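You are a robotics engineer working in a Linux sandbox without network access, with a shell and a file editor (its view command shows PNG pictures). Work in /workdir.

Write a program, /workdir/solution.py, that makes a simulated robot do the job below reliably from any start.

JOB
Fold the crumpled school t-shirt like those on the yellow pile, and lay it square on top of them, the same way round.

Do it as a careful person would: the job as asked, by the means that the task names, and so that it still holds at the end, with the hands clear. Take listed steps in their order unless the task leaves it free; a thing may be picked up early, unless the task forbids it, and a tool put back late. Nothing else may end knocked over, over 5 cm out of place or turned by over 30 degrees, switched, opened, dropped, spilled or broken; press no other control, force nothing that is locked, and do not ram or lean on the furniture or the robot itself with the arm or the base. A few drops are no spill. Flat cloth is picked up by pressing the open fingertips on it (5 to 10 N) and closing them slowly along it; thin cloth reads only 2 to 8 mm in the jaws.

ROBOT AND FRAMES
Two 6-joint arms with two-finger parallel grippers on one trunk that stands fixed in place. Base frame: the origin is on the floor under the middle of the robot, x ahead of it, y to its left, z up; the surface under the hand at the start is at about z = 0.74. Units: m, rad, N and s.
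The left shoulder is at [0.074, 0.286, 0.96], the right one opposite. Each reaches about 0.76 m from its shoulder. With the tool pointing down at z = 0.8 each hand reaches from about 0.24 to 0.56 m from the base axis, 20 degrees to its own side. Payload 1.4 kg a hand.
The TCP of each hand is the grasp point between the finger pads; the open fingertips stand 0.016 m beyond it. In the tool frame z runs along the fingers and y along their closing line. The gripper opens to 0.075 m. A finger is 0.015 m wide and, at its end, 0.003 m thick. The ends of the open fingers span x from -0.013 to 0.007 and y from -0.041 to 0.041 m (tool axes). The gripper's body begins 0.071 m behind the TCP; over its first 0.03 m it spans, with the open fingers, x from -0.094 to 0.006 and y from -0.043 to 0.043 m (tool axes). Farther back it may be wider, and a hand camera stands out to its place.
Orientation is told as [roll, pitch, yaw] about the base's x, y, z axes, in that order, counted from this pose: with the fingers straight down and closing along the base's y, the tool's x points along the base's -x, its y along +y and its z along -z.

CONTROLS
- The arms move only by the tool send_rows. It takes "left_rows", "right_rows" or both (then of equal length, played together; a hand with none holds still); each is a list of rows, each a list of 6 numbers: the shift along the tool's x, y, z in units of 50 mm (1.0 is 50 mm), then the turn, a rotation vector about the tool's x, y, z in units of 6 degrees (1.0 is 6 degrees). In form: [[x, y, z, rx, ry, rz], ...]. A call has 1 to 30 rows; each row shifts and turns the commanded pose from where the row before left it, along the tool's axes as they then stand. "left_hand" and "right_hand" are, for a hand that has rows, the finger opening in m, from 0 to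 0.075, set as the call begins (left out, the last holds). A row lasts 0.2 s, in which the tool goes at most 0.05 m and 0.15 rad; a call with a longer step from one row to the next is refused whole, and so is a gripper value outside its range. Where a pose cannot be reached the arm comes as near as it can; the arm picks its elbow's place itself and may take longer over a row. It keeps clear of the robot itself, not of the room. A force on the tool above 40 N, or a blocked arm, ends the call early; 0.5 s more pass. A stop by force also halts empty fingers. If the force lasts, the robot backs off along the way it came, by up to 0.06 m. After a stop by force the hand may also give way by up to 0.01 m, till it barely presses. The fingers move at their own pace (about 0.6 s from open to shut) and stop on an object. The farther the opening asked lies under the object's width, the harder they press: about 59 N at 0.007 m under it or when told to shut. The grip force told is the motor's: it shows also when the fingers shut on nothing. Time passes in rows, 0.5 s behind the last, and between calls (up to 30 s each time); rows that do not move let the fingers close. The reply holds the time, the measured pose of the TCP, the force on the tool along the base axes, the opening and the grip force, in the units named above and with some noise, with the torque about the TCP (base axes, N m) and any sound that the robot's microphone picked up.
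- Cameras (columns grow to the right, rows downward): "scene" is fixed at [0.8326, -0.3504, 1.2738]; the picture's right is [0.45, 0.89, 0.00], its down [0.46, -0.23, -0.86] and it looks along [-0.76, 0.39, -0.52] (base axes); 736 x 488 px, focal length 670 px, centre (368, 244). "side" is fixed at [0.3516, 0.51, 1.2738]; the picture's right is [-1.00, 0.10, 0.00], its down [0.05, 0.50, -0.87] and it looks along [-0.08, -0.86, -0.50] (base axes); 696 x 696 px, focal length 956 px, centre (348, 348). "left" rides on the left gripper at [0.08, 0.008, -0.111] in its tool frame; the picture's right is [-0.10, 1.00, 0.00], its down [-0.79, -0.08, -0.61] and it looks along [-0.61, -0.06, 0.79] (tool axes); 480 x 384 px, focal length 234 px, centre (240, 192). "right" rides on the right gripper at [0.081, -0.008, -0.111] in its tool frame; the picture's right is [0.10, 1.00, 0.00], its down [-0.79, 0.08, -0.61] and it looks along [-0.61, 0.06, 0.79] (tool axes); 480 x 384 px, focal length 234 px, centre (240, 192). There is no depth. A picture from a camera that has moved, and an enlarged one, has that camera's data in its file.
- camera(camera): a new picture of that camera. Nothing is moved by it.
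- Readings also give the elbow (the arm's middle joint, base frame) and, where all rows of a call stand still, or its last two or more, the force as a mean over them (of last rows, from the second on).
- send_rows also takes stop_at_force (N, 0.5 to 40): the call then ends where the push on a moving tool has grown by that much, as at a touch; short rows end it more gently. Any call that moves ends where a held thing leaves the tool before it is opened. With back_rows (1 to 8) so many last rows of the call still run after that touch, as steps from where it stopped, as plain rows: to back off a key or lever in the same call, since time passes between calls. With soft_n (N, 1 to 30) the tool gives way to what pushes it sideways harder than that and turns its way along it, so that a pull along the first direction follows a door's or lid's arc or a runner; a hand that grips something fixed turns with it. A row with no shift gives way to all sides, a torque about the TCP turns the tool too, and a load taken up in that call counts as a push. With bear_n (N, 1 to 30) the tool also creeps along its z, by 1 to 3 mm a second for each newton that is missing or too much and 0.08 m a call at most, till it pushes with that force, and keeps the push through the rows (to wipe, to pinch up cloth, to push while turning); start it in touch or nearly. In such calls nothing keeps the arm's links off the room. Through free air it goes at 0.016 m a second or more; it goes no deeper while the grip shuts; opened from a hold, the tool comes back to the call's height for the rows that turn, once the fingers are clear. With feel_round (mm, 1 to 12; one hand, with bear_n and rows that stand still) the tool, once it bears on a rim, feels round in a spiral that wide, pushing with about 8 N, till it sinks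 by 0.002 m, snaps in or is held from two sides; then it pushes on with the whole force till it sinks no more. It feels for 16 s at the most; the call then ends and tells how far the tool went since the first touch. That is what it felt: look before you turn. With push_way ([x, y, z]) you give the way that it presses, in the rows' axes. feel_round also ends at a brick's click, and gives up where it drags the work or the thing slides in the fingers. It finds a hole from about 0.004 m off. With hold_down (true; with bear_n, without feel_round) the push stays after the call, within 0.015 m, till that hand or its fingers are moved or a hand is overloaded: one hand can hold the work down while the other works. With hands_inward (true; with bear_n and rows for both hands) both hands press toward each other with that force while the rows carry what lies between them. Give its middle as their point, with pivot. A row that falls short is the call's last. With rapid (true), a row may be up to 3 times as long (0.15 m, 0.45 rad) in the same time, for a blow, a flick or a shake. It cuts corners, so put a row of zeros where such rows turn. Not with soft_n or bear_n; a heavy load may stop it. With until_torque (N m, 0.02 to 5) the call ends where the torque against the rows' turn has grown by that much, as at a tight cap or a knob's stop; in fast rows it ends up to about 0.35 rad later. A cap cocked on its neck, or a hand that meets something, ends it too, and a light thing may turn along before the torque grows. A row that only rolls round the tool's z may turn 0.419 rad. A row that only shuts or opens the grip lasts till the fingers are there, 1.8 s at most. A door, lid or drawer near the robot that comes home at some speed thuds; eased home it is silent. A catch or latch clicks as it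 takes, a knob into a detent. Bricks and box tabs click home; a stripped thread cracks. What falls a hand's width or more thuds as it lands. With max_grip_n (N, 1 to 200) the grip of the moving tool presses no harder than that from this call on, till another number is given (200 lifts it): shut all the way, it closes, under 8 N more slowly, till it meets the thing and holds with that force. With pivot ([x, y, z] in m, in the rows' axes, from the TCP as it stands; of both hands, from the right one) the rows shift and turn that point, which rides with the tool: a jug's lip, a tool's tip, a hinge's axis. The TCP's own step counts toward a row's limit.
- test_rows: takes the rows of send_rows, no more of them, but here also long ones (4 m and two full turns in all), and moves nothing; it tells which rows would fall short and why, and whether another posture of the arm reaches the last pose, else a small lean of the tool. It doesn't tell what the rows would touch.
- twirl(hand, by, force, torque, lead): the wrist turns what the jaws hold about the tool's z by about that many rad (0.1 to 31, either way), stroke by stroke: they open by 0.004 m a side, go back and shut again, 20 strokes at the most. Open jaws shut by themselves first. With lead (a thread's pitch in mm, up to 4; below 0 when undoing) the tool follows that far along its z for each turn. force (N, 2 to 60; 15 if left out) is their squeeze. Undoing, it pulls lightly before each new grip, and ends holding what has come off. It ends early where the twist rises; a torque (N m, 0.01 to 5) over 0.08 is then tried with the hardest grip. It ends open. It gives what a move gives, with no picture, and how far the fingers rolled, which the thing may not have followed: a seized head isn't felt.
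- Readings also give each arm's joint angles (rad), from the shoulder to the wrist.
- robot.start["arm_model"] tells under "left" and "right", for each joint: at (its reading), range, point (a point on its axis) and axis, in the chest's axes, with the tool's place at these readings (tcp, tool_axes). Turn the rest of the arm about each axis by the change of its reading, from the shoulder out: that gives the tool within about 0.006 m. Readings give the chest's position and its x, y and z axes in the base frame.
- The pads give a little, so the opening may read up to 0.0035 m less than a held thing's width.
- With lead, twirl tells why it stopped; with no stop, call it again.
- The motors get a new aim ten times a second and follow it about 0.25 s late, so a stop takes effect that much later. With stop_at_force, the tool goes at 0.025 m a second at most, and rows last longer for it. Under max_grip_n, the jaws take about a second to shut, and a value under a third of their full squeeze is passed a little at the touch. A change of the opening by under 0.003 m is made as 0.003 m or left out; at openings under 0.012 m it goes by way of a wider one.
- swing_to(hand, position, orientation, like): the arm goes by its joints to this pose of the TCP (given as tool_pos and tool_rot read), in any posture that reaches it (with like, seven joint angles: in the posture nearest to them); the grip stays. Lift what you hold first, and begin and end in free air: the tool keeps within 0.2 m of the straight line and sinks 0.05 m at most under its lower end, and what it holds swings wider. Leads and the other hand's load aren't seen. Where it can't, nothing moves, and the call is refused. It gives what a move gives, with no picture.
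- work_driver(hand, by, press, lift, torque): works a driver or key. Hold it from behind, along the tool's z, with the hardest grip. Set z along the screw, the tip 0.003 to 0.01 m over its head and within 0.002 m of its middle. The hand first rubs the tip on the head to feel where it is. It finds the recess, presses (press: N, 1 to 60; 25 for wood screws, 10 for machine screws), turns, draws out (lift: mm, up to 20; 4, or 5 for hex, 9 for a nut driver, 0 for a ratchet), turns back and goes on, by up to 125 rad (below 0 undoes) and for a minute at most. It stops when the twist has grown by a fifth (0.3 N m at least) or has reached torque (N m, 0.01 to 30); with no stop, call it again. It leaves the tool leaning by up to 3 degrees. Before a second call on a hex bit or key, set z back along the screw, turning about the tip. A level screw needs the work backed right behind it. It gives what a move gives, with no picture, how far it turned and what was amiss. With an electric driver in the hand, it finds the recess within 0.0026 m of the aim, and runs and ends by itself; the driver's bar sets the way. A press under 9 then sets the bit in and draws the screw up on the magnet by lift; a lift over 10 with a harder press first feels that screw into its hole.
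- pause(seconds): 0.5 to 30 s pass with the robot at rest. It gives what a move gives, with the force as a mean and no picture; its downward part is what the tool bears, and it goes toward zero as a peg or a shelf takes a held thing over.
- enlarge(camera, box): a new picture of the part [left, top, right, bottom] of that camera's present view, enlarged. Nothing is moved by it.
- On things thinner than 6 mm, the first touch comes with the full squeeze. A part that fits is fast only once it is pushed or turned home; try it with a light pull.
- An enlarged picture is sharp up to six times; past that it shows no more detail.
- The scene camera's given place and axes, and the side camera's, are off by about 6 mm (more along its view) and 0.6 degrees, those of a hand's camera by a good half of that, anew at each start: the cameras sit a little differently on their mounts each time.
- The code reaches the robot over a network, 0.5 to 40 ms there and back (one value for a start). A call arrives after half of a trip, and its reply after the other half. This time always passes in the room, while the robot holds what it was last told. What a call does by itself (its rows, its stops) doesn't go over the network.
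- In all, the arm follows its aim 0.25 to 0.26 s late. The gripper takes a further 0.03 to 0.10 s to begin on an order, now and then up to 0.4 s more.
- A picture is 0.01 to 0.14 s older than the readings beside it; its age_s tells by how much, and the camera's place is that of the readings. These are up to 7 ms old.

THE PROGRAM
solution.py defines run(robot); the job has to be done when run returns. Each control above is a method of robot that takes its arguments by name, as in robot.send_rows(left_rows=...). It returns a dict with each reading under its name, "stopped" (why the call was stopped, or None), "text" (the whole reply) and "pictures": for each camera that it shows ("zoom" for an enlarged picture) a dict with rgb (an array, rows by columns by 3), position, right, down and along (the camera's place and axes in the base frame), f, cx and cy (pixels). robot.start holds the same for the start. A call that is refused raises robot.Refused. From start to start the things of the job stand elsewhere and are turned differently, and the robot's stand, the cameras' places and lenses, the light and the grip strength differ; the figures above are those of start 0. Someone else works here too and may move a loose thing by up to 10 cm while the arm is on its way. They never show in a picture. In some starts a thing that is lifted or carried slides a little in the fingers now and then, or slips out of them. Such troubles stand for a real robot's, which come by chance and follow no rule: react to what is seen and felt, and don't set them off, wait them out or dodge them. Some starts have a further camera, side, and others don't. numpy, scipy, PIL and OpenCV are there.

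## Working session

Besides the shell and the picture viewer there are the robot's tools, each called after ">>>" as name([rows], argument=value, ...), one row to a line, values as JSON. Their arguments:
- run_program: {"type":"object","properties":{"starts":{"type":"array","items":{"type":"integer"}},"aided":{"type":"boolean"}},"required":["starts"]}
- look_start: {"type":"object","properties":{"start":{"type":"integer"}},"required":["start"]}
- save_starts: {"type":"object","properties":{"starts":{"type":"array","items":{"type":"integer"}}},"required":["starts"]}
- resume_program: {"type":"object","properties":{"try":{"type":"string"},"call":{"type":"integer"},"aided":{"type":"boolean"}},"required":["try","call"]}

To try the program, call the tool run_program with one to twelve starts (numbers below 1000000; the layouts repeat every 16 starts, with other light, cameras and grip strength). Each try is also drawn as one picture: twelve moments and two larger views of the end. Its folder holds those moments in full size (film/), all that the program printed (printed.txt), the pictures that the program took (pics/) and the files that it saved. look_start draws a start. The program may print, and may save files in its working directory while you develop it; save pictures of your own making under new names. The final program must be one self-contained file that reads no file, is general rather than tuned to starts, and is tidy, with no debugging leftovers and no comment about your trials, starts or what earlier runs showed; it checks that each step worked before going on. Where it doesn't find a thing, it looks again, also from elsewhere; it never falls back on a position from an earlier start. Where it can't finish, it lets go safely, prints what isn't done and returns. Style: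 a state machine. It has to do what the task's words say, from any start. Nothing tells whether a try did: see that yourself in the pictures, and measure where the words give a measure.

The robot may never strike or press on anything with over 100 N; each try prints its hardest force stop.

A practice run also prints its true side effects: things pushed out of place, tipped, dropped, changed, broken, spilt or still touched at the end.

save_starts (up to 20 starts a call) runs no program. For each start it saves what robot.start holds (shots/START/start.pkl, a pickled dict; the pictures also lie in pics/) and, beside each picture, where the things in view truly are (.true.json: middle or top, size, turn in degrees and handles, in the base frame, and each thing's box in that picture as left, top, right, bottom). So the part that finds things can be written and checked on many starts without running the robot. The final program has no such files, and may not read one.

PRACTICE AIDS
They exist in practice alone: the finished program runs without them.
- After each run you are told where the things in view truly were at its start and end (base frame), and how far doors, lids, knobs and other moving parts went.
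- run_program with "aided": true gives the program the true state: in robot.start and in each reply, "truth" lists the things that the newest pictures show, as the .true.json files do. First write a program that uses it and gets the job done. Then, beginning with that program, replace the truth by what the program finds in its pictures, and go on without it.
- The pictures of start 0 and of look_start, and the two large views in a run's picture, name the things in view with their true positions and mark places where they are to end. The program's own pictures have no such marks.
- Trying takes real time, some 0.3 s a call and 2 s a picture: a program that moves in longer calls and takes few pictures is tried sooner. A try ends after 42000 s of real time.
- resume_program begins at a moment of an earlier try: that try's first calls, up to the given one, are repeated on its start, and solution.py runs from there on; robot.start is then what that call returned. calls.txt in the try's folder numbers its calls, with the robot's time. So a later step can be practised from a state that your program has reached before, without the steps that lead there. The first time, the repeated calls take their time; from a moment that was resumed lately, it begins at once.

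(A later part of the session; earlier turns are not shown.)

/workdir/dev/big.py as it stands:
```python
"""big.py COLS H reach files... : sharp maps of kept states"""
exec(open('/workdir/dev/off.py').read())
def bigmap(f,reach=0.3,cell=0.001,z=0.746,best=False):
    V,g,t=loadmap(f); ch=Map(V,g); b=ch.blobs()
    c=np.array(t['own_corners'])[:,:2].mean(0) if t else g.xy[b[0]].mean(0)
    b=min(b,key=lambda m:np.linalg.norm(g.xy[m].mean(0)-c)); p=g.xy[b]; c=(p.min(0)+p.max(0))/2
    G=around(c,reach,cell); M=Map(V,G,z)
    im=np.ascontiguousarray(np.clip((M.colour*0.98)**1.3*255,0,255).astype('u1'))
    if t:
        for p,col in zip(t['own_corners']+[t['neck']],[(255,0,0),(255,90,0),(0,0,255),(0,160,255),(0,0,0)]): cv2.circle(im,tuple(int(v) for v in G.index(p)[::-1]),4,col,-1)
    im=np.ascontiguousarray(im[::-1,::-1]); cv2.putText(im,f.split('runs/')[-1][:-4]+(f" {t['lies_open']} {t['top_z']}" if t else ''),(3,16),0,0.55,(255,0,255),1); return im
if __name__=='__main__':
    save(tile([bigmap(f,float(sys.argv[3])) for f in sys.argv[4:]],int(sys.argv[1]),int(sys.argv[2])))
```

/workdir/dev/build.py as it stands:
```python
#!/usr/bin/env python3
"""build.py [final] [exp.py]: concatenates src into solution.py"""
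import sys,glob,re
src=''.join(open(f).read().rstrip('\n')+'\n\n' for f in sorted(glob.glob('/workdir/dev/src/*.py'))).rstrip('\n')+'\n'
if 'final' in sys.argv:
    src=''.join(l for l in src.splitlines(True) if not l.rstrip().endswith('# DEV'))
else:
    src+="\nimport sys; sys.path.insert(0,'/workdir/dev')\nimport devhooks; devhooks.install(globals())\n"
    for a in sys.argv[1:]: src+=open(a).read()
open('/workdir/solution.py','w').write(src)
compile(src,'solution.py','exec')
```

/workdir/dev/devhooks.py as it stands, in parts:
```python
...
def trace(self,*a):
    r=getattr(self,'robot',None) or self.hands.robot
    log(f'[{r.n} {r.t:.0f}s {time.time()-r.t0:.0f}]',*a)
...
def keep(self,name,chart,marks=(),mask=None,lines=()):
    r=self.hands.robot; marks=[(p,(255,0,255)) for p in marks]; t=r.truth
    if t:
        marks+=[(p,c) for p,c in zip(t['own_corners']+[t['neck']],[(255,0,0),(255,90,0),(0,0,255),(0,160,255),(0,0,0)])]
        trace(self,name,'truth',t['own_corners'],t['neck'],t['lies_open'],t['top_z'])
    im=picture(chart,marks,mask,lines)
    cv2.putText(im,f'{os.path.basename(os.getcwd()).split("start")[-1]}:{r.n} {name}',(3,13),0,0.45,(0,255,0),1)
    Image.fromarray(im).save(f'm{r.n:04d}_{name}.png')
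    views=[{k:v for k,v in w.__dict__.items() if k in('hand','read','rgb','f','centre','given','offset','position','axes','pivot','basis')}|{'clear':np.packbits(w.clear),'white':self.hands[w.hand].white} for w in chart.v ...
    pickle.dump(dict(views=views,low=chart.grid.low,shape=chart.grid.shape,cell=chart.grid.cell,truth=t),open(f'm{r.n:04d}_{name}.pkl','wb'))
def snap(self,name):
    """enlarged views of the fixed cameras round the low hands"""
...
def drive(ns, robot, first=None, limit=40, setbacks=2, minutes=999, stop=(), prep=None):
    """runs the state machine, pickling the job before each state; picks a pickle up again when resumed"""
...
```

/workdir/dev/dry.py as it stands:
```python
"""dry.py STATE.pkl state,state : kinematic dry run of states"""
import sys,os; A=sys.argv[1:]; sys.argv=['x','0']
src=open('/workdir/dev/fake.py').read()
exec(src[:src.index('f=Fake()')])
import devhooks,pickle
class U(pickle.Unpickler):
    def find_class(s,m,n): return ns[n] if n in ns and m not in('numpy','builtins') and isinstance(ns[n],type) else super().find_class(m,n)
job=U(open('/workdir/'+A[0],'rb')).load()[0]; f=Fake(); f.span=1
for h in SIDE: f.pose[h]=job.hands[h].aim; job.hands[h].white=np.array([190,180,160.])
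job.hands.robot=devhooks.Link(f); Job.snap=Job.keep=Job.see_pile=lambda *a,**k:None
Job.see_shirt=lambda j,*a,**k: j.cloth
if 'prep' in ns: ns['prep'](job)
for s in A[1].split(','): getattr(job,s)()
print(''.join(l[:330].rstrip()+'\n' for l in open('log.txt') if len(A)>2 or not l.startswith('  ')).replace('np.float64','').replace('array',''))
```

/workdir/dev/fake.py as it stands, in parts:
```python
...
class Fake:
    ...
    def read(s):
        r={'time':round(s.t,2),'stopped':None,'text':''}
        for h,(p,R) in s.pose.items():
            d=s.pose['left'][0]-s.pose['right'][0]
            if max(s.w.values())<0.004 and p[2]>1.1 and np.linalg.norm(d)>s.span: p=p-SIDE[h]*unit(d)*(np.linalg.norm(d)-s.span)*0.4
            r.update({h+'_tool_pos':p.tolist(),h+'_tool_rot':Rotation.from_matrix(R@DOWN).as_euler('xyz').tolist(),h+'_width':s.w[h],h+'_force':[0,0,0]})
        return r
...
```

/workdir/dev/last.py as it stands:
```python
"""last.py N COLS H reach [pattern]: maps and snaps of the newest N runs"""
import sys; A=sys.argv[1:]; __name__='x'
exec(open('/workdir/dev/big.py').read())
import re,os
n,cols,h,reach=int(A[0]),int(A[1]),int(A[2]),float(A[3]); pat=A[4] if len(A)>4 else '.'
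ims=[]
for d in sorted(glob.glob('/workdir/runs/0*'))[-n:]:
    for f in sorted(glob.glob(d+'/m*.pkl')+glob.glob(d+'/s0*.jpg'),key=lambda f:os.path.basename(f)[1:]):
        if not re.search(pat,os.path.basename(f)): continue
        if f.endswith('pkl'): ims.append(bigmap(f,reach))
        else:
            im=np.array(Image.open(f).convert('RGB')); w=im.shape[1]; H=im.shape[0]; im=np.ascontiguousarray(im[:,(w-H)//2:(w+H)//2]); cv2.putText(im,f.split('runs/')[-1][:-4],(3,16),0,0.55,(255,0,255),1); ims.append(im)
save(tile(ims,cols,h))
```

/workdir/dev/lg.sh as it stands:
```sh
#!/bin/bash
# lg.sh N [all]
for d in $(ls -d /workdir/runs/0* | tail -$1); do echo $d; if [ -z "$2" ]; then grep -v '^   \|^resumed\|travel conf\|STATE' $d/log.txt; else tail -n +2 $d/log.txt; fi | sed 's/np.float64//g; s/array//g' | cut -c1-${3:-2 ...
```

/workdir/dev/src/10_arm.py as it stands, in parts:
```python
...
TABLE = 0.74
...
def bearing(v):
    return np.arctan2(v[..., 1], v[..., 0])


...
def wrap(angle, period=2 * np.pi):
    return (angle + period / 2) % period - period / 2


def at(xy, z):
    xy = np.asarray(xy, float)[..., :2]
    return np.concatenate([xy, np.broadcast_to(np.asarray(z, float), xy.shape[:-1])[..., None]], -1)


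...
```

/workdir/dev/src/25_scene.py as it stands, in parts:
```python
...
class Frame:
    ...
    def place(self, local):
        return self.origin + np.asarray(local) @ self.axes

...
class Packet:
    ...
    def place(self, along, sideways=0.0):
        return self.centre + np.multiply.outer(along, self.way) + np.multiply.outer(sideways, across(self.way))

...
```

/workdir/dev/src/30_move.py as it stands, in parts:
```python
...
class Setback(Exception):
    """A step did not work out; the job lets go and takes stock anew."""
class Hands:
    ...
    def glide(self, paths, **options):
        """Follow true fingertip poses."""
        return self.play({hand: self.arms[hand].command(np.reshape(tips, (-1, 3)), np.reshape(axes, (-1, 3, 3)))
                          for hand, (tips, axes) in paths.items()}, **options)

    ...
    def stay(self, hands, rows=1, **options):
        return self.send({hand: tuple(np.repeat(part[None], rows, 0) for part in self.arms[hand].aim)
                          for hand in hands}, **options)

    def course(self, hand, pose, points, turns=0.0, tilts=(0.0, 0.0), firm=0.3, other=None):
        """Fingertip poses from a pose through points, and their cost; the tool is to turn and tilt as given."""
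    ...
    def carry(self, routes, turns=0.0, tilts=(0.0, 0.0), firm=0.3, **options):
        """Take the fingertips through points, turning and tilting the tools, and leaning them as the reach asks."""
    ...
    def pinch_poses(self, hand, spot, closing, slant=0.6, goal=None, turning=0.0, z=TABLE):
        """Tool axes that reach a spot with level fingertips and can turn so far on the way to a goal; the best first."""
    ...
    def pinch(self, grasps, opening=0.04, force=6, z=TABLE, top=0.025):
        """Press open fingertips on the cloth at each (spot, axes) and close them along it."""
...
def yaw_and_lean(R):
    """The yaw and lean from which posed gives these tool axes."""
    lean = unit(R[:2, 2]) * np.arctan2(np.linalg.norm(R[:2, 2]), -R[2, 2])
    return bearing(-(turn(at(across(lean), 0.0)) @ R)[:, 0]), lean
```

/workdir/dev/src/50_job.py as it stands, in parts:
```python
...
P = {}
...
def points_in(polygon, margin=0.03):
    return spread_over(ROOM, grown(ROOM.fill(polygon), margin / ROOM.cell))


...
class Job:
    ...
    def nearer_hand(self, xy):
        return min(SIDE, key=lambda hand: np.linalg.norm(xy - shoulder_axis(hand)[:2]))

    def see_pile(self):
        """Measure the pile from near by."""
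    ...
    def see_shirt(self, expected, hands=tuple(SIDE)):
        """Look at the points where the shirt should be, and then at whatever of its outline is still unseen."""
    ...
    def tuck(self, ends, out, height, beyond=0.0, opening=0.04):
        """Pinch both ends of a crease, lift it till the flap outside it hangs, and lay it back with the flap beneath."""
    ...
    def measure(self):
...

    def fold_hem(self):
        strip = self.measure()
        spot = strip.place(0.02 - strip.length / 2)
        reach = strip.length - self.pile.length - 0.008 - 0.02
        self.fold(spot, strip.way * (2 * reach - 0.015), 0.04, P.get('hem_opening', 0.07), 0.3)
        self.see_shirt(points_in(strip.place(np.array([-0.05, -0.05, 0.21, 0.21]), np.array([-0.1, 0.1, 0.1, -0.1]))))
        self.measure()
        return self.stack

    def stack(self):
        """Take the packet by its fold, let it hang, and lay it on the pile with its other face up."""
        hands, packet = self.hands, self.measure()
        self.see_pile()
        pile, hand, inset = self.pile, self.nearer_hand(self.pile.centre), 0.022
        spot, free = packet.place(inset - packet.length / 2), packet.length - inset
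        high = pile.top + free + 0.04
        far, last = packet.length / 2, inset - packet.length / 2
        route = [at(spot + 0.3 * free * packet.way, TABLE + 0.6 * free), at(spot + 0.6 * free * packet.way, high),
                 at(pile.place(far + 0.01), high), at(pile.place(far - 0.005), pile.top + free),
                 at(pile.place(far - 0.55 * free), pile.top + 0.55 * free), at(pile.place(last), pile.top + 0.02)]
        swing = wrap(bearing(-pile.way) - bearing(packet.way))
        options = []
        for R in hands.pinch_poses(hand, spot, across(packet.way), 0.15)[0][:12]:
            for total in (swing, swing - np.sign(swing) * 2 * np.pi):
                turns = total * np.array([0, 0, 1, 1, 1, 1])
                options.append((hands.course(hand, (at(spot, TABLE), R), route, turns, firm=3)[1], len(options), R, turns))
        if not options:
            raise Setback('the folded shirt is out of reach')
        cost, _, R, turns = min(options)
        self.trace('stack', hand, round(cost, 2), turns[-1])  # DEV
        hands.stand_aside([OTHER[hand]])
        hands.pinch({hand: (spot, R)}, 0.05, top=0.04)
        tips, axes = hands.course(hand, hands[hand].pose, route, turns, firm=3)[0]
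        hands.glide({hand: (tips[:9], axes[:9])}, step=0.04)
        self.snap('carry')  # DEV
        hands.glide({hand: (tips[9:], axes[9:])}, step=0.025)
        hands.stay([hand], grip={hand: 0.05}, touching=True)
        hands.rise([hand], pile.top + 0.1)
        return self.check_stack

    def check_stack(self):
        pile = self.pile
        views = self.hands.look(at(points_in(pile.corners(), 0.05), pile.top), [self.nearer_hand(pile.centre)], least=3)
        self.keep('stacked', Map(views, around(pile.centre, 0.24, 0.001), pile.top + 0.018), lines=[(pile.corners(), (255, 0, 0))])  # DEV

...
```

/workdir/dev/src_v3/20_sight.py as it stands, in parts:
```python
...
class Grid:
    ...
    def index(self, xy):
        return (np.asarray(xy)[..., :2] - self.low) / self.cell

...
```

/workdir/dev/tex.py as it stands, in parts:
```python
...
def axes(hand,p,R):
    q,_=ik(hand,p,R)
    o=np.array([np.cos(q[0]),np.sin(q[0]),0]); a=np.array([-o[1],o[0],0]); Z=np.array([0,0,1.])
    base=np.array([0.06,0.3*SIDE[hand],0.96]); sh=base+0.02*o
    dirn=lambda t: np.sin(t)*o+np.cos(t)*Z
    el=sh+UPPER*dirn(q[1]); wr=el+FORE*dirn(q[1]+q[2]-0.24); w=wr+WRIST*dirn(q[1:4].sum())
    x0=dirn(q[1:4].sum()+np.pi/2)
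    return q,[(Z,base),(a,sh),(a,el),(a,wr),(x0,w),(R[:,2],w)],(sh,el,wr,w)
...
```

View /tmp/v.png

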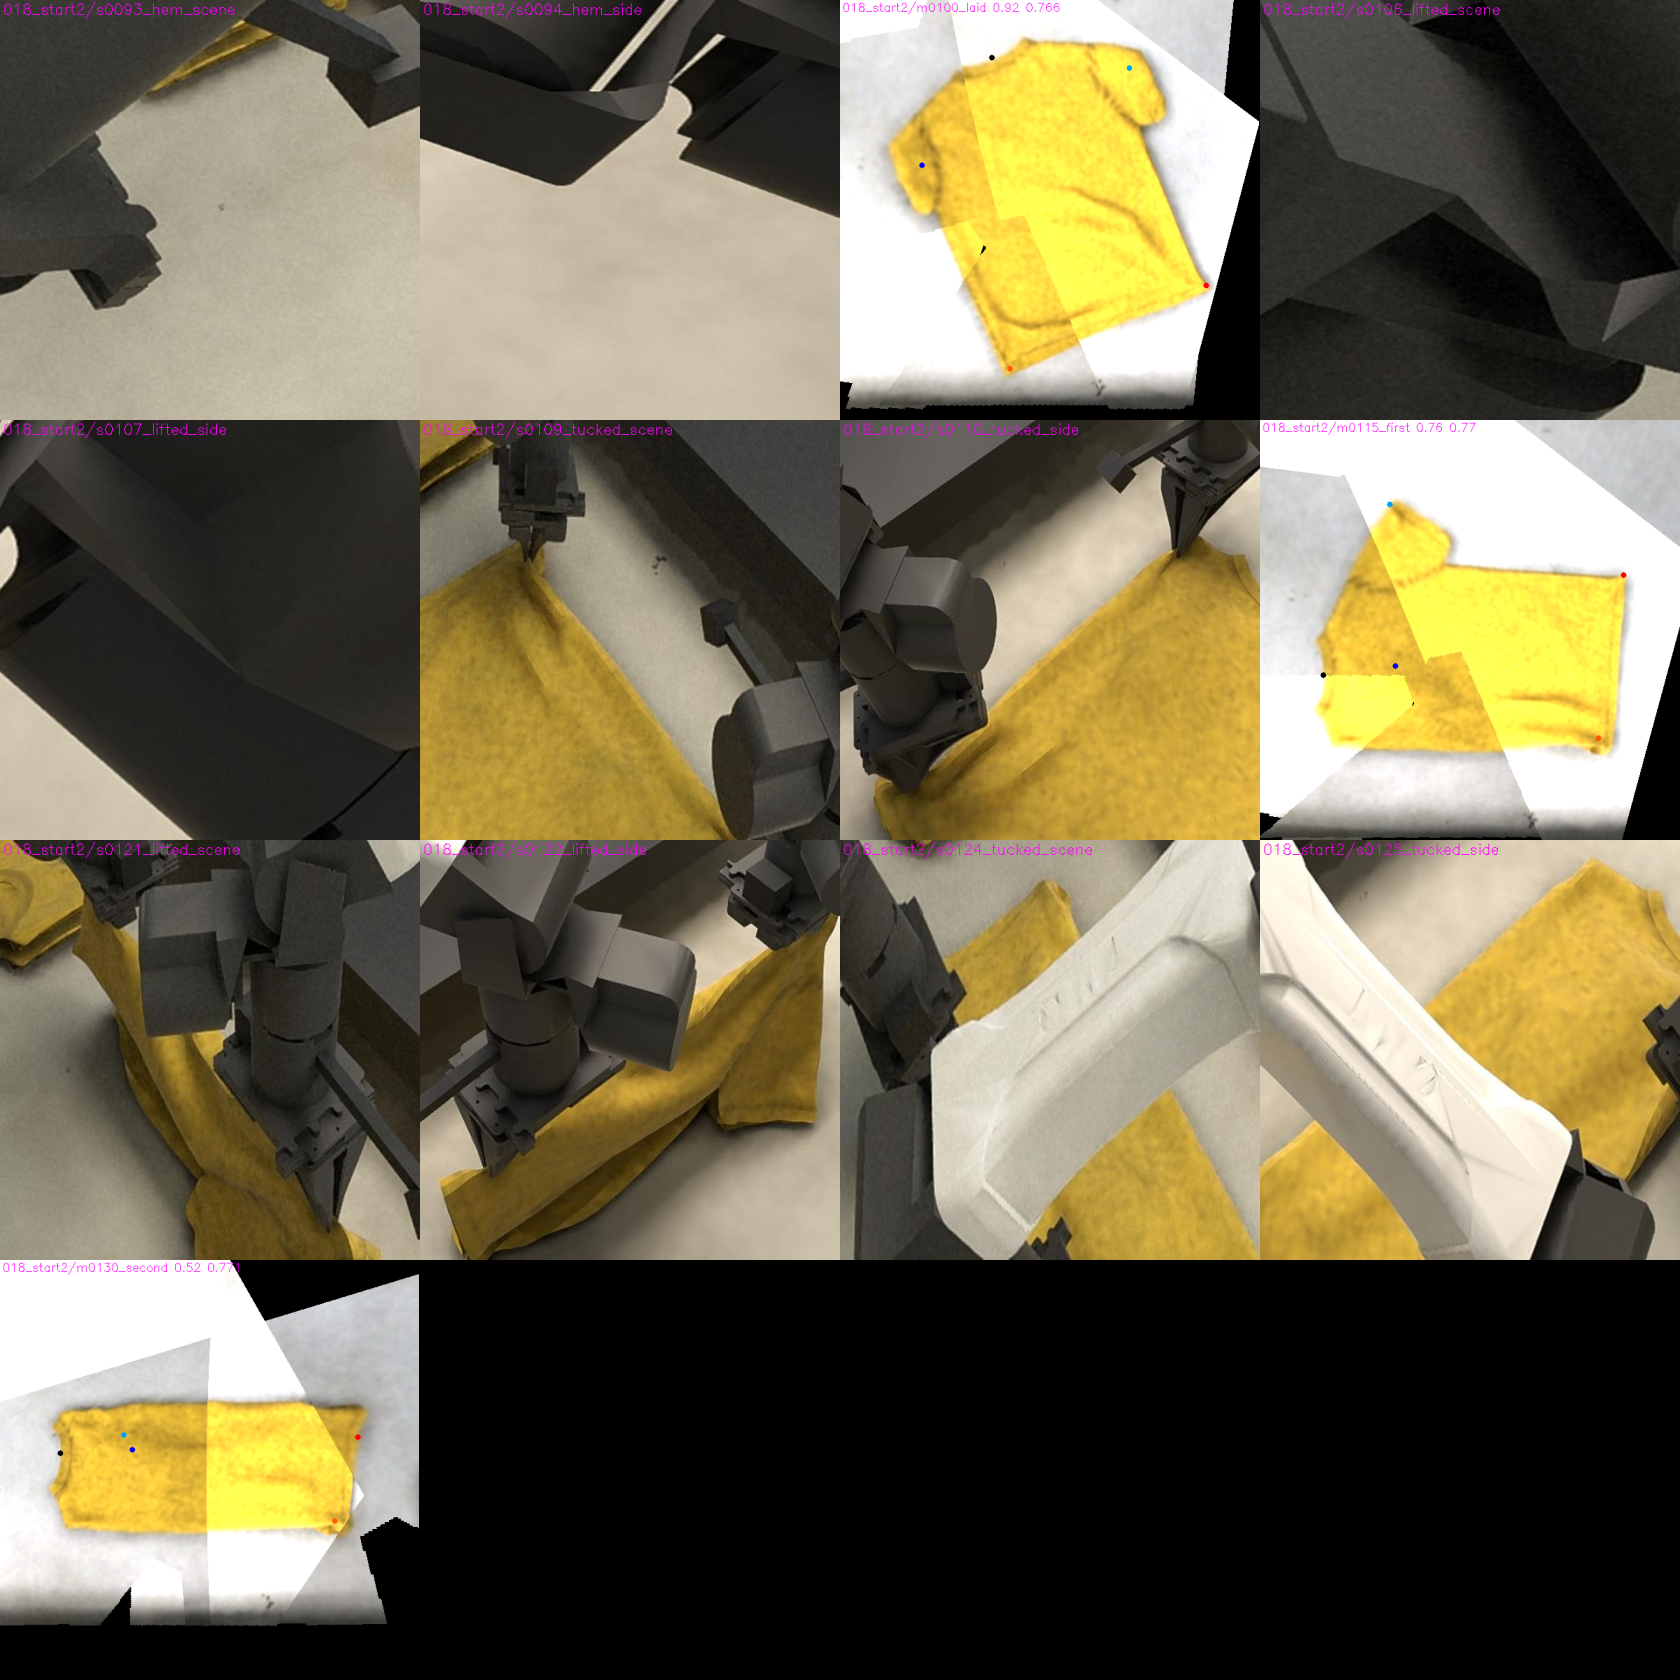

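```bash
cd /workdir
python - <<'E'
p='dev/src/50_job.py'; s=open(p).read()
a=s.index('    def fold_hem(self'); b=s.index('    def check_stack(self')
s=s[:a]+'''    def fold_hem(self):
        """Tuck the lower half under the upper one."""
        strip = self.measure()
        along, half = strip.length / 2 - self.pile.length - 0.008, strip.width / 2 - P.get('hem_inset', 0.02)
        self.tuck(strip.place(np.array([along, along]), np.array([half, -half])), -strip.way, 0.18)
        self.see_shirt(points_in(strip.place(np.array([-0.05, -0.05, 0.21, 0.21]), np.array([-0.1, 0.1, 0.1, -0.1]))))
        self.measure()
        return self.stack

    def stack(self):
        """Take the packet by the middle of its fold, let it hang, and draw it down on the pile."""
        hands, packet = self.hands, self.measure()
        self.see_pile()
        pile, hand, inset = self.pile, self.nearer_hand(self.pile.centre), 0.022
        spot, length = packet.place(inset - packet.length / 2), packet.length
        if P.get('direct'):
            length = pile.length + 0.008
            spot = packet.place(packet.length / 2 - length)
        free, far = length - inset, length / 2 + 0.004
        high = pile.top + free + 0.03
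        route = [at(spot + 0.15 * free * packet.way, TABLE + 0.4 * free), at(spot + 0.7 * free * packet.way, TABLE + free),
                 at(spot + 0.7 * free * packet.way, high), at(pile.place(far + 0.03), high)]
        route += [at(pile.place(far - free * share), pile.top + height)
                  for share, height in ((-0.05, free), (0.45, 0.62 * free), (0.85, 0.055), (1, 0.022))]
        tilts = pile.way * np.array([0, 0, 0, 0, 0, 0.2, 0.4, 0.6])[:, None]
        swing = wrap(bearing(pile.way) - bearing(packet.way))
        options = []
        for R in hands.pinch_poses(hand, spot, packet.way, 0.1)[0][:8]:
            for total in (swing, swing - np.sign(swing) * 2 * np.pi):
                turns = total * np.array([0, 0, 0, 1, 1, 1, 1, 1])
                path, cost = hands.course(hand, (at(spot, TABLE), R), route, turns, tilts, 3)
                options.append((cost, len(options), R, path))
        if not options:
            raise Setback('the folded shirt is out of reach')
        cost, _, R, (tips, axes) = min(options)
        self.trace('stack', hand, round(cost, 2), np.r_[yaw_and_lean(R)], np.r_[yaw_and_lean(axes[-1])], tips[-1])  # DEV
        hands.pinch({hand: (spot, R)}, P.get('carry_opening', 0.05), top=0.04)
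        hands.glide({hand: (tips[:12], axes[:12])}, step=0.04)
        self.snap('carry')  # DEV
        hands.glide({hand: (tips[12:], axes[12:])}, step=0.025)
        self.snap('laid')  # DEV
        hands.stay([hand], grip={hand: 0.025}, touching=True)
        hands.carry({hand: tips[-1] + at(np.outer([-0.01, 0.0], pile.way), [0.02, 0.1])}, firm=2, step=0.03)
        return self.check_stack

'''+s[b:]
open(p,'w').write(s)
E
cat > dev/exp3.py <<'E'
P['up']=True; P['direct']=1; P['carry_opening']=0.06
def run(robot):
    devhooks.drive(globals(),robot,'stack',limit=2,setbacks=0)
E
python dev/build.py dev/exp3.py; ls runs/018_start2/*.key; python dev/dry.py runs/018_start2/state_0130_fold_hem.pkl stack all | cut -c1-250; python dev/dry.py runs/018_start2/state_0130_fold_hem.pkl fold_hem | cut -c1-250
```

```text
runs/018_start2/state_0091_lay_flat.key
runs/018_start2/state_0100_check_lay.key
runs/018_start2/state_0100_first_side.key
runs/018_start2/state_0115_second_side.key
runs/018_start2/state_0130_fold_hem.key
[0 0s 0] packet [ 0.388 -0.007] [-0.  1.] 0.4270833333333333 0.17916666666666667 1.000168621667612
[0 0s 2] stack right 1.07 [-0.    -0.087  0.   ] [-1.571 -0.14   0.105] [ 0.216 -0.417  0.802]
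   1 2.9s dt2.9 real0 l n12 tip[0.295 0.356 0.981] lag[0. 0. 0.] F[0, 0, 0] w0.075 | r n12 tip[ 0.388 -0.012  0.81 ] lag[0. 0. 0.] F[0, 0, 0] w0.06 ['rapid', 'right_hand']
   2 4.0s dt1.1 real0 r n3 tip[ 0.388 -0.012  0.745] lag[0. 0. 0.] F[0, 0, 0] w0.06 []
   3 4.9s dt0.9 real0 r n2 tip[ 0.388 -0.012  0.745] lag[0. 0. 0.] F[0, 0, 0] w0.06 ['bear_n']
   4 5.6s dt0.7 real0 r n1 tip[ 0.388 -0.012  0.745] lag[0. 0. 6.] F[0, 0, 0] w0.003 ['max_grip_n', 'right_hand']
   5 10.5s dt4.9 real0 r n22 tip[ 0.442 -0.417  1.012] lag[ 0. -0.  6.] F[0, 0, 0] w0.003 []
   6 13.8s dt3.3 real0 r n14 tip[ 0.216 -0.417  0.802] lag[0. 0. 0.] F[0, 0, 0] w0.003 []
   7 14.5s dt0.7 real0 r n1 tip[ 0.216 -0.417  0.802] lag[0. 0. 0.] F[0, 0, 0] w0.025 ['right_hand']
   8 16.0s dt1.5 real0 r n5 tip[ 0.216 -0.417  0.902] lag[0. 0. 0.] F[0, 0, 0] w0.025 []

[0 0s 0] packet [ 0.388 -0.007] [-0.  1.] 0.4270833333333333 0.17916666666666667 1.000168621667612
[0 0s 0] tuck 2.24 [('left', ([ 0.318, -0.012]), ([-2.88 ,  0.337,  0.09 ])), ('right', ([ 0.458, -0.012]), ([-0.   ,  0.349, -0.   ]))]
[0 0s 0] travel plan 7 10.1
[7 16s 1]   tilt [([-2.618,  0.172,  0.403]), ([0.262, 0.   , 0.6  ])]
[9 18s 1] packet [ 0.388 -0.007] [-0.  1.] 0.4270833333333333 0.17916666666666667 1.000168621667612
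```

>>> resume_program(try="018_start2", call=130, aided=true)

```text
start 2: the program ran to its end; ended at 185 s after 0 calls; force stops 0; side effects: none; picture: runs/019_start2/film.png
truly, at the start (base frame, m): yellow school t-shirt middle [0.399, -0.026, 0.77], its own corners (two of the hem, then the upper outer ends) [[0.363, -0.026, 0.741], [0.353, 0.032, 0.742], [0.347, -0.009, 0.763], [0.432, -0.014, 0.741]], the middle of its top edge [0.411, 0.046, 0.743], 21% lying open; folded school t-shirt middle [0.305, -0.415, 0.771], turned -89.0 degrees; folded school t-shirt middle [0.315, -0.411, 0.75], turned -91.0 degrees
truly, at the end (base frame, m): yellow school t-shirt middle [0.393, 0.011, 0.749], its own corners (two of the hem, then the upper outer ends) [[0.431, -0.221, 0.742], [0.311, -0.188, 0.742], [0.413, 0.102, 0.741], [0.434, 0.114, 0.741]], the middle of its top edge [0.408, 0.205, 0.742], 52% lying open
k in('hand','read','rgb','f','centre','given','offset','position','axes','pivot','basis')}|{'clear':np.packbits(w.clear),'white':self.hands[w.hand].white} for w in chart.views]
                           ^^^^^^^^^^
AttributeError: 'tuple' object has no attribute '__dict__'. Did you mean: '__dir__'?
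```

```bash
cd /workdir; dev/lg.sh 1; python dev/last.py 1 4 400 0.24
```

```text
/workdir/runs/019_start2
[130 185s 0] packet [ 0.388 -0.007] [-0.  1.] 0.4270833333333333 0.17916666666666667 1.000168621667612
[130 185s 0] packet truth [[0.431, -0.221, 0.742], [0.311, -0.188, 0.742], [0.413, 0.102, 0.741], [0.434, 0.114, 0.741]] [0.408, 0.205, 0.742] 0.52 0.771
Traceback (most recent call last):
  File "/workdir/dev/devhooks.py", line 80, in drive
  File "solution.py", line 1371, in stack
  File "solution.py", line 1352, in measure
  File "/workdir/dev/devhooks.py", line 45, in keep
AttributeError: 'tuple' object has no attribute '__dict__'. Did you mean: '__dir__'?

[130 185s 0] ENDTraceback (most recent call last):
  File "/workdir/dev/last.py", line 13, in <module>
    save(tile(ims,cols,h))
         ~~~~^^^^^^^^^^^^
  File "/workdir/dev/util.py", line 34, in tile
    H=max(i.shape[0] for i in ims); W=max(i.shape[1] for i in ims)
ValueError: max() iterable argument is empty
```

View /tmp/v.png

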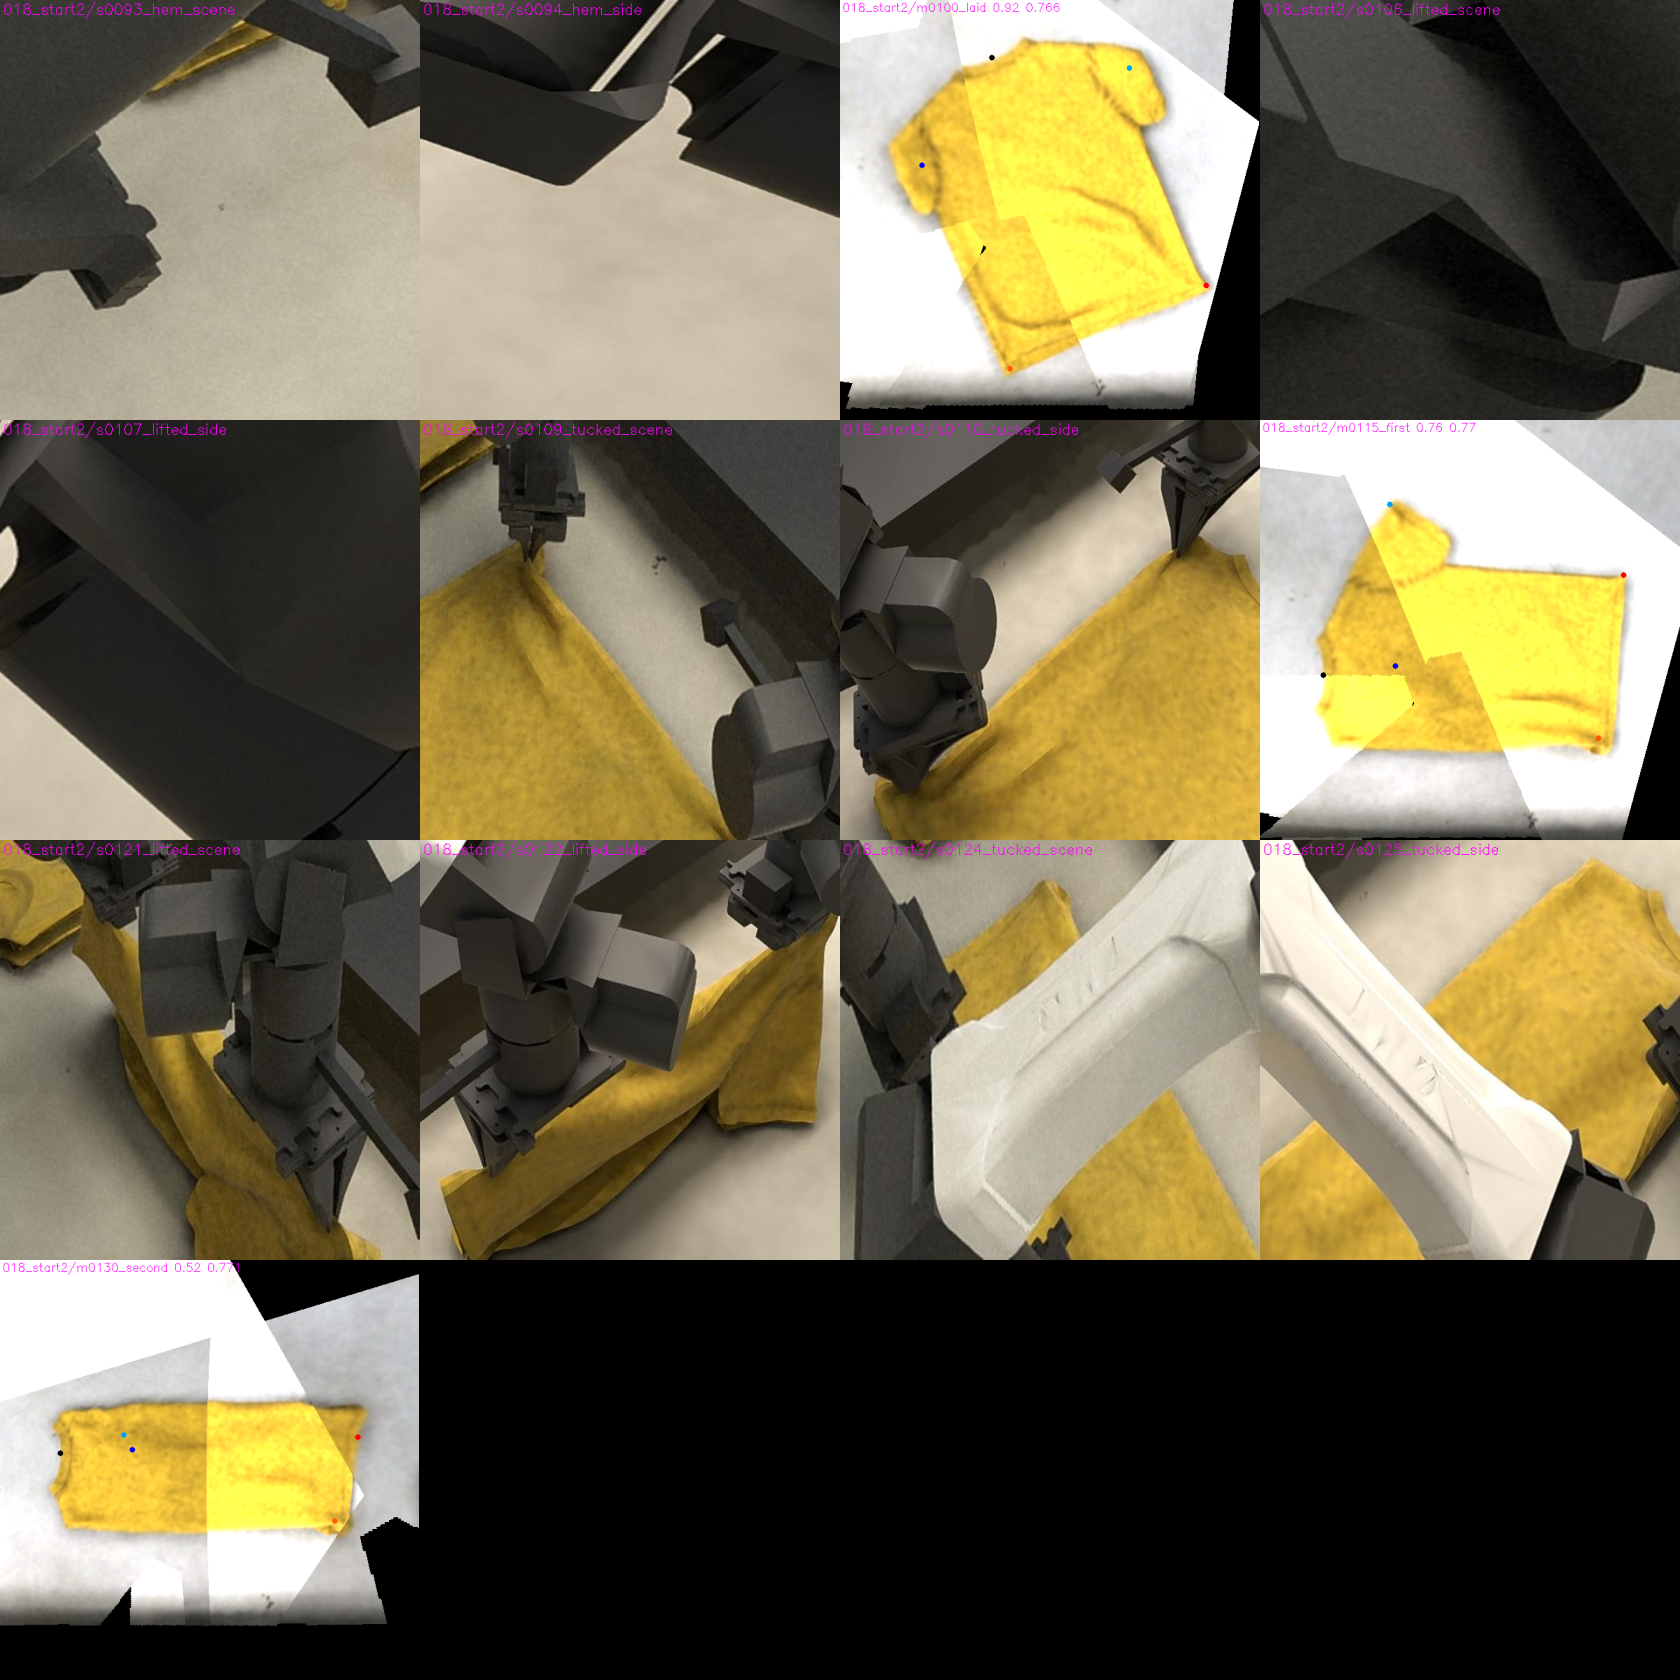

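```bash
cd /workdir; sed -i "s/for w in chart.views\]$/for w in chart.views if w!=()]/" dev/devhooks.py; sed -i "s|^    pickle.dump(dict(views=views|    if views: pickle.dump(dict(views=views|" dev/devhooks.py; grep -n "w!=()" dev/devhooks.py | cut -c1-50; cat dev/last.py dev/lg.sh; cat dev/src/20_sight.py
```

```text
45:    views=[{k:v for k,v in w.__dict__.items() i
"""last.py N COLS H reach [pattern]: maps and snaps of the newest N runs"""
import sys; A=sys.argv[1:]; __name__='x'
exec(open('/workdir/dev/big.py').read())
import re,os
n,cols,h,reach=int(A[0]),int(A[1]),int(A[2]),float(A[3]); pat=A[4] if len(A)>4 else '.'
ims=[]
for d in sorted(glob.glob('/workdir/runs/0*'))[-n:]:
    for f in sorted(glob.glob(d+'/m*.pkl')+glob.glob(d+'/s0*.jpg'),key=lambda f:os.path.basename(f)[1:]):
        if not re.search(pat,os.path.basename(f)): continue
        if f.endswith('pkl'): ims.append(bigmap(f,reach))
        else:
            im=np.array(Image.open(f).convert('RGB')); w=im.shape[1]; H=im.shape[0]; im=np.ascontiguousarray(im[:,(w-H)//2:(w+H)//2]); cv2.putText(im,f.split('runs/')[-1][:-4],(3,16),0,0.55,(255,0,255),1); ims.append(im)
save(tile(ims,cols,h))
#!/bin/bash
# lg.sh N [all]
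for d in $(ls -d /workdir/runs/0* | tail -$1); do echo $d; if [ -z "$2" ]; then grep -v '^   \|^resumed\|travel conf\|STATE' $d/log.txt; else tail -n +2 $d/log.txt; fi | sed 's/np.float64//g; s/array//g' | cut -c1-${3:-220}; done

# ---------------------------------------------------------------- pictures and maps

# The open gripper in the left hand's picture, in focal lengths from the centre; mirrored for the right.
GRIPPER_OUTLINE = (np.array([(172, 154), (188, 164), (190, 294), (228, 292), (230, 266), (294, 262), (285, 152),
                             (301, 144), (440, 272), (424, 320), (396, 420), (98, 420), (102, 342), (50, 284)])
                   - [240, 192]) / 233.6


def disc(radius):
    size = 2 * int(round(radius)) + 1
    return cv2.getStructuringElement(cv2.MORPH_ELLIPSE, (size, size))


def grown(mask, radius):
    """The mask widened by so many cells, or narrowed for a radius below zero."""
    change = cv2.dilate if radius > 0 else cv2.erode
    return change(mask.astype(np.uint8), disc(abs(radius))) > 0


def blur(image, sigma):
    return cv2.GaussianBlur(image.astype(np.float32), (0, 0), sigma)


class Grid:
    """Square cells over a part of the table; rows run along x and columns along y."""

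    def __init__(self, low, high, cell):
        self.low, self.cell = np.array(low, float), cell
        self.shape = tuple(np.ceil((np.array(high) - self.low) / cell).astype(int))
        self.xy = self.place(np.moveaxis(np.indices(self.shape), 0, -1))

    def place(self, index):
        return self.low + np.asarray(index) * self.cell

    def index(self, xy):
        return (np.asarray(xy)[..., :2] - self.low) / self.cell

    def sample(self, layer, xy, order=1):
        return ndimage.map_coordinates(layer.astype(np.float32), np.moveaxis(self.index(xy), -1, 0), order=order)

    def fill(self, polygon):
        mask = np.zeros(self.shape, np.uint8)
        cv2.fillPoly(mask, [np.round(self.index(polygon)[:, ::-1] * 16).astype(np.int32)], 1, shift=4)
        return mask > 0

    def outline(self, mask):
        contours = cv2.findContours(mask.astype(np.uint8), cv2.RETR_EXTERNAL, cv2.CHAIN_APPROX_NONE)[0]
        return self.place(max(contours, key=cv2.contourArea)[:, 0, ::-1])


class View:
    """A hand camera's picture, with the pixels that show cloth and those that the robot hides."""

    def __init__(self, hand, picture, arms):
        self.hand, self.read = hand, arms[hand].read
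        self.rgb = np.asarray(picture['rgb'])
        self.f, self.centre = picture['f'], np.array([picture['cx'], picture['cy']]) - 0.5
        self.given = np.array(picture['position']), np.array([picture[k] for k in ('right', 'down', 'along')])
        self.basis = error_basis(hand, *self.read)
        self.correct(self.basis @ arms[hand].errors)
        self.clear = self._unhidden(arms[OTHER[hand]])

    def correct(self, offset):
        self.offset = offset
        R = turn(offset[3:])
        self.pivot = self.read[0] + offset[:3]
        self.position, self.axes = self.pivot + R @ (self.given[0] - self.read[0]), self.given[1] @ R.T

    def project(self, points):
        local = (points - self.position) @ self.axes.T
        depth = np.maximum(local[..., 2:], 1e-3)
        return self.centre + self.f * local[..., :2] / depth

    def ground(self, pixels, z=TABLE):
        rays = at((pixels - self.centre) / self.f, 1.0) @ self.axes
        return self.position + rays * (z - self.position[2]) / rays[..., 2:]

    def flat(self, layer, grid, z=TABLE):
        pixels = self.project(at(grid.xy, z)).astype(np.float32)
        return cv2.remap(layer.astype(np.float32), pixels, None, cv2.INTER_LINEAR)

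    def quality(self, grid, z=TABLE):
        """For each cell, the squared sine of the angle under which it is seen; zero where it is not."""
        rays = at(grid.xy, z) - self.position
        return rays[..., 2] ** 2 / dot(rays, rays) * (self.flat(self.clear, grid, z) > 0.99)

    def _unhidden(self, other):
        hidden = np.zeros(self.rgb.shape[:2], np.uint8)
        outline = self.centre + self.f * GRIPPER_OUTLINE * [SIDE[self.hand], 1]
        cv2.fillPoly(hidden, [outline.astype(np.int32)], 1)
        centres, radii = balls(other.hand, inverse(other.hand, *other.read)[0])
        ring = at(heading(np.linspace(0, 2 * np.pi, 12, endpoint=False)), 0.0)
        shell = np.r_[ring, np.roll(ring, 1, 1), np.roll(ring, 2, 1)]
        solids = [centre + shell * (radius + 0.012) for centre, radius in zip(centres, radii)]
        solids.append(np.stack(np.meshgrid(*np.linspace(*SHELF, 12).T), -1).reshape(-1, 3))
        for points in solids:
            points = points[(points - self.position) @ self.axes[2] > 0.03]
            if len(points) > 2:
                cv2.fillConvexPoly(hidden, cv2.convexHull(self.project(points).astype(np.int32)), 1)
        hidden[[0, -1]] = hidden[:, [0, -1]] = 1
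        return hidden == 0

    def classify(self, white):
        self.colour = (blur(self.rgb, 0.7) + 2) / white
        red, green, blue = np.moveaxis(self.colour, -1, 0)
        self.light = self.colour.mean(-1)
        self.pale = self.colour.min(-1) > 0.72 * self.colour.max(-1)
        self.cloth = (blue < 0.72 * green) & (green > 0.68 * red) & (self.light > 0.06)
        self.badge = (green > 1.1 * red) & (blue < 0.85 * green) & (self.light > 0.15)
        self.cloth |= self.badge

    def grain(self, grid):
        """The faint mottling of the bare table, seen from above, and where it was seen."""
        bare = self.clear & ~grown(self.cloth, 5)
        bare &= grown(grown(self.pale & (self.light > 0.58), 3), -7)
        seen = (self.flat(bare, grid) > 0.99).astype(np.float32)
        level = self.flat(np.log(self.rgb.mean(-1) + 3), grid) * seen
        wide = blur(seen, 6) + 1e-6
        fine = (blur(level, 1.2) / (blur(seen, 1.2) + 1e-6) - blur(level, 6) / wide) * seen
        return np.clip((fine - blur(fine, 6) / wide) * seen, -0.03, 0.03), seen


def table_white(views):
    """The table's colour as one camera shows it: that of the brightest pale pixels in its views."""
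    pixels = np.concatenate([view.rgb[view.clear][::7] for view in views]) + 2.0
    pixels = pixels[pixels.min(1) > 0.55 * pixels.max(1)]
    light = pixels.mean(1)
    return np.median(pixels[light > 0.8 * np.percentile(light, 98)], 0).astype(np.float32)


def match_grain(one, two, half=14, reach=24):
    """Cells of two views that show the same patch of the table."""
    box, pairs = (2 * half, 2 * half), []
    usable = (cv2.blur(one[1], box) > 0.8) & (cv2.blur(two[1], box) > 0.5)
    edge = half + reach
    usable[:edge] = usable[-edge:] = usable[:, :edge] = usable[:, -edge:] = False
    for i, j in np.argwhere(usable[::half, ::half]) * half:
        patch = one[0][i - half:i + half, j - half:j + half]
        if (np.abs(patch) > 0.0299).mean() > 0.03:
            continue
        score = cv2.matchTemplate(two[0][i - edge:i + edge, j - edge:j + edge], patch, cv2.TM_CCORR_NORMED)
        _, best, _, (u, v) = cv2.minMaxLoc(score)
        if best > 0.55 and 0 < min(u, v) and max(u, v) < 2 * reach:
            before, after = score[[v - 1, v], [u, u - 1]], score[[v + 1, v], [u, u + 1]]
            shift = np.array([v, u]) - reach + 0.5 * (before - after) / (before + after - 2 * best - 1e-9)
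            pairs.append([i, j, i + shift[0], j + shift[1]])
    if len(pairs) < 4:
        return np.zeros((0, 4))
    pairs = np.array(pairs) - 0.5
    model, agreed = cv2.estimateAffinePartial2D(pairs[:, :2].copy(), pairs[:, 2:].copy(), ransacReprojThreshold=2.5)
    if model is None or agreed.sum() < 4:
        return np.zeros((0, 4))
    return pairs[agreed[:, 0] > 0]


def ground_with_slope(view, pixels):
    """Where pixels meet the table, and how that changes with the view's offset."""
    points = view.ground(pixels)
    rays = points - view.position
    slide = np.concatenate([np.broadcast_to(np.eye(2), (len(points), 2, 2)), -(rays[:, :2] / rays[:, 2:])[..., None]], 2)
    swing = np.swapaxes(np.cross(np.eye(3), (points - view.pivot)[:, None]), 1, 2)
    return points[:, :2], np.concatenate([slide, slide @ swing], 2)


def calibrate(views, arms, grid):
    """Fit both arms' errors so that all views agree on the table; returns the table points they agree on."""
    count = len(ERROR_SPREAD)
    basis = np.zeros((6 * len(views), 2 * count))
    for k, view in enumerate(views):
        first = count * (view.hand == 'right')
        basis[6 * k:6 * k + 6, first:first + count] = view.basis
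    spread = np.tile(ERROR_SPREAD, 2) ** 2
    play = np.tile([0.0008] * 3 + [0.0035] * 3, len(views)) ** 2
    prior = np.linalg.inv(basis * spread @ basis.T + np.diag(play))
    offsets = np.concatenate([view.offset for view in views])
    for _ in range(2):
        grains = [view.grain(grid) for view in views]
        links = []
        for i, j in zip(*np.triu_indices(len(views), 1)):
            pairs = match_grain(grains[i], grains[j])
            if len(pairs):
                links.append((i, j, views[i].project(at(grid.place(pairs[:, :2]), TABLE)),
                              views[j].project(at(grid.place(pairs[:, 2:]), TABLE))))
        for step in range(8):
            normal, pull, agreed = prior.copy(), prior @ offsets, [np.zeros((0, 2))]
            for i, j, one, two in links:
                (a, slope_a), (b, slope_b) = ground_with_slope(views[i], one), ground_with_slope(views[j], two)
                miss = np.linalg.norm(a - b, axis=1)
                weight = 1 / (1 + (miss / max(0.002, 0.02 * 0.5 ** step)) ** 2) / 0.003 ** 2
                slope, rows = np.concatenate([slope_a, -slope_b], 2), np.r_[6 * i:6 * i + 6, 6 * j:6 * j + 6]
                normal[np.ix_(rows, rows)] += np.einsum('n,nia,nib->ab', weight, slope, slope)
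                pull[rows] += np.einsum('n,nia,ni->a', weight, slope, a - b)
                agreed.append(a[miss < 0.003] if np.median(miss) < 0.003 else a[:0])
            offsets = offsets - np.linalg.solve(normal, pull)
            for view, offset in zip(views, offsets.reshape(-1, 6)):
                view.correct(offset)
    errors = spread * (basis.T @ prior @ offsets)
    arms['left'].errors, arms['right'].errors = errors[:count], errors[count:]
    return np.concatenate(agreed)


class Map:
    """What several views show at one height, seen from above: cloth is what all of them take for cloth."""

    def __init__(self, views, grid, z=TABLE + 0.004):
        self.grid, self.views = grid, views
        self.seen = np.zeros(grid.shape, bool)
        bare, best = np.zeros(grid.shape, bool), np.zeros(grid.shape)
        self.colour, self.badge = np.zeros(grid.shape + (3,), np.float32), np.zeros(grid.shape, bool)
        for view in views:
            quality = view.quality(grid, z)
            seen = quality > 0.06
            self.seen |= seen
            bare |= seen & (view.flat(view.cloth, grid, z) < 0.5)
            better = seen & (quality > best)
            best[better] = quality[better]
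            self.colour[better] = view.flat(view.colour, grid, z)[better]
            self.badge |= seen & (view.flat(view.badge, grid, z) > 0.5)
        self.cloth = grown(grown(self.seen & ~bare, -1), 1)
        self.badge &= self.cloth

    def blobs(self, least=0.006):
        labels, count = ndimage.label(grown(self.cloth, 1))
        masks = [ndimage.binary_fill_holes(self.cloth & (labels == k + 1)) for k in range(count)
                 if (labels == k + 1).sum() * self.grid.cell ** 2 > least]
        return sorted(masks, key=np.sum, reverse=True)
```

>>> resume_program(try="018_start2", call=130, aided=true)

```text
start 2: the program ran to its end; ended at 217 s after 24 calls; force stops 0; side effects: none; picture: runs/020_start2/film.png
truly, at the start (base frame, m): yellow school t-shirt middle [0.399, -0.026, 0.77], its own corners (two of the hem, then the upper outer ends) [[0.363, -0.026, 0.741], [0.353, 0.032, 0.742], [0.347, -0.009, 0.763], [0.432, -0.014, 0.741]], the middle of its top edge [0.411, 0.046, 0.743], 21% lying open; folded school t-shirt middle [0.305, -0.415, 0.771], turned -89.0 degrees; folded school t-shirt middle [0.315, -0.411, 0.75], turned -91.0 degrees
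truly, at the end (base frame, m): yellow school t-shirt middle [0.319, -0.409, 0.798], its own corners (two of the hem, then the upper outer ends) [[0.402, -0.442, 0.792], [0.382, -0.354, 0.786], [0.389, -0.297, 0.741], [0.339, -0.386, 0.802]], the middle of its top edge [0.406, -0.434, 0.783], 28% lying open; folded school t-shirt middle [0.305, -0.415, 0.771], turned -89.0 degrees; folded school t-shirt middle [0.315, -0.411, 0.75], turned -91.0 degrees
```

```bash
cd /workdir; dev/lg.sh 1; rm -f /tmp/v.png; python dev/last.py 1 4 400 0.24
```

```text
/workdir/runs/020_start2
[130 185s 0] packet [ 0.388 -0.007] [-0.  1.] 0.4270833333333333 0.17916666666666667 1.000168621667612
[130 185s 0] packet truth [[0.431, -0.221, 0.742], [0.311, -0.188, 0.742], [0.413, 0.102, 0.741], [0.434, 0.114, 0.741]] [0.408, 0.205, 0.742] 0.52 0.771
[136 190s 18] pile [ 0.298 -0.417] [1.    0.017] 0.777 0.21324172076951273 0.1776744687452647 [ 0.267 -0.417]
[136 190s 18] pile truth [[0.431, -0.221, 0.742], [0.311, -0.188, 0.742], [0.413, 0.102, 0.741], [0.434, 0.114, 0.741]] [0.408, 0.205, 0.742] 0.52 0.771
[136 190s 19] stack right 1.07 [-0.    -0.087  0.   ] [-1.553 -0.138  0.107] [ 0.213 -0.418  0.799]
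[154 217s 847] stacked truth [[0.402, -0.442, 0.792], [0.382, -0.354, 0.786], [0.389, -0.297, 0.741], [0.339, -0.386, 0.802]] [0.406, -0.434, 0.783] 0.28 0.83
[154 217s 847] END
```

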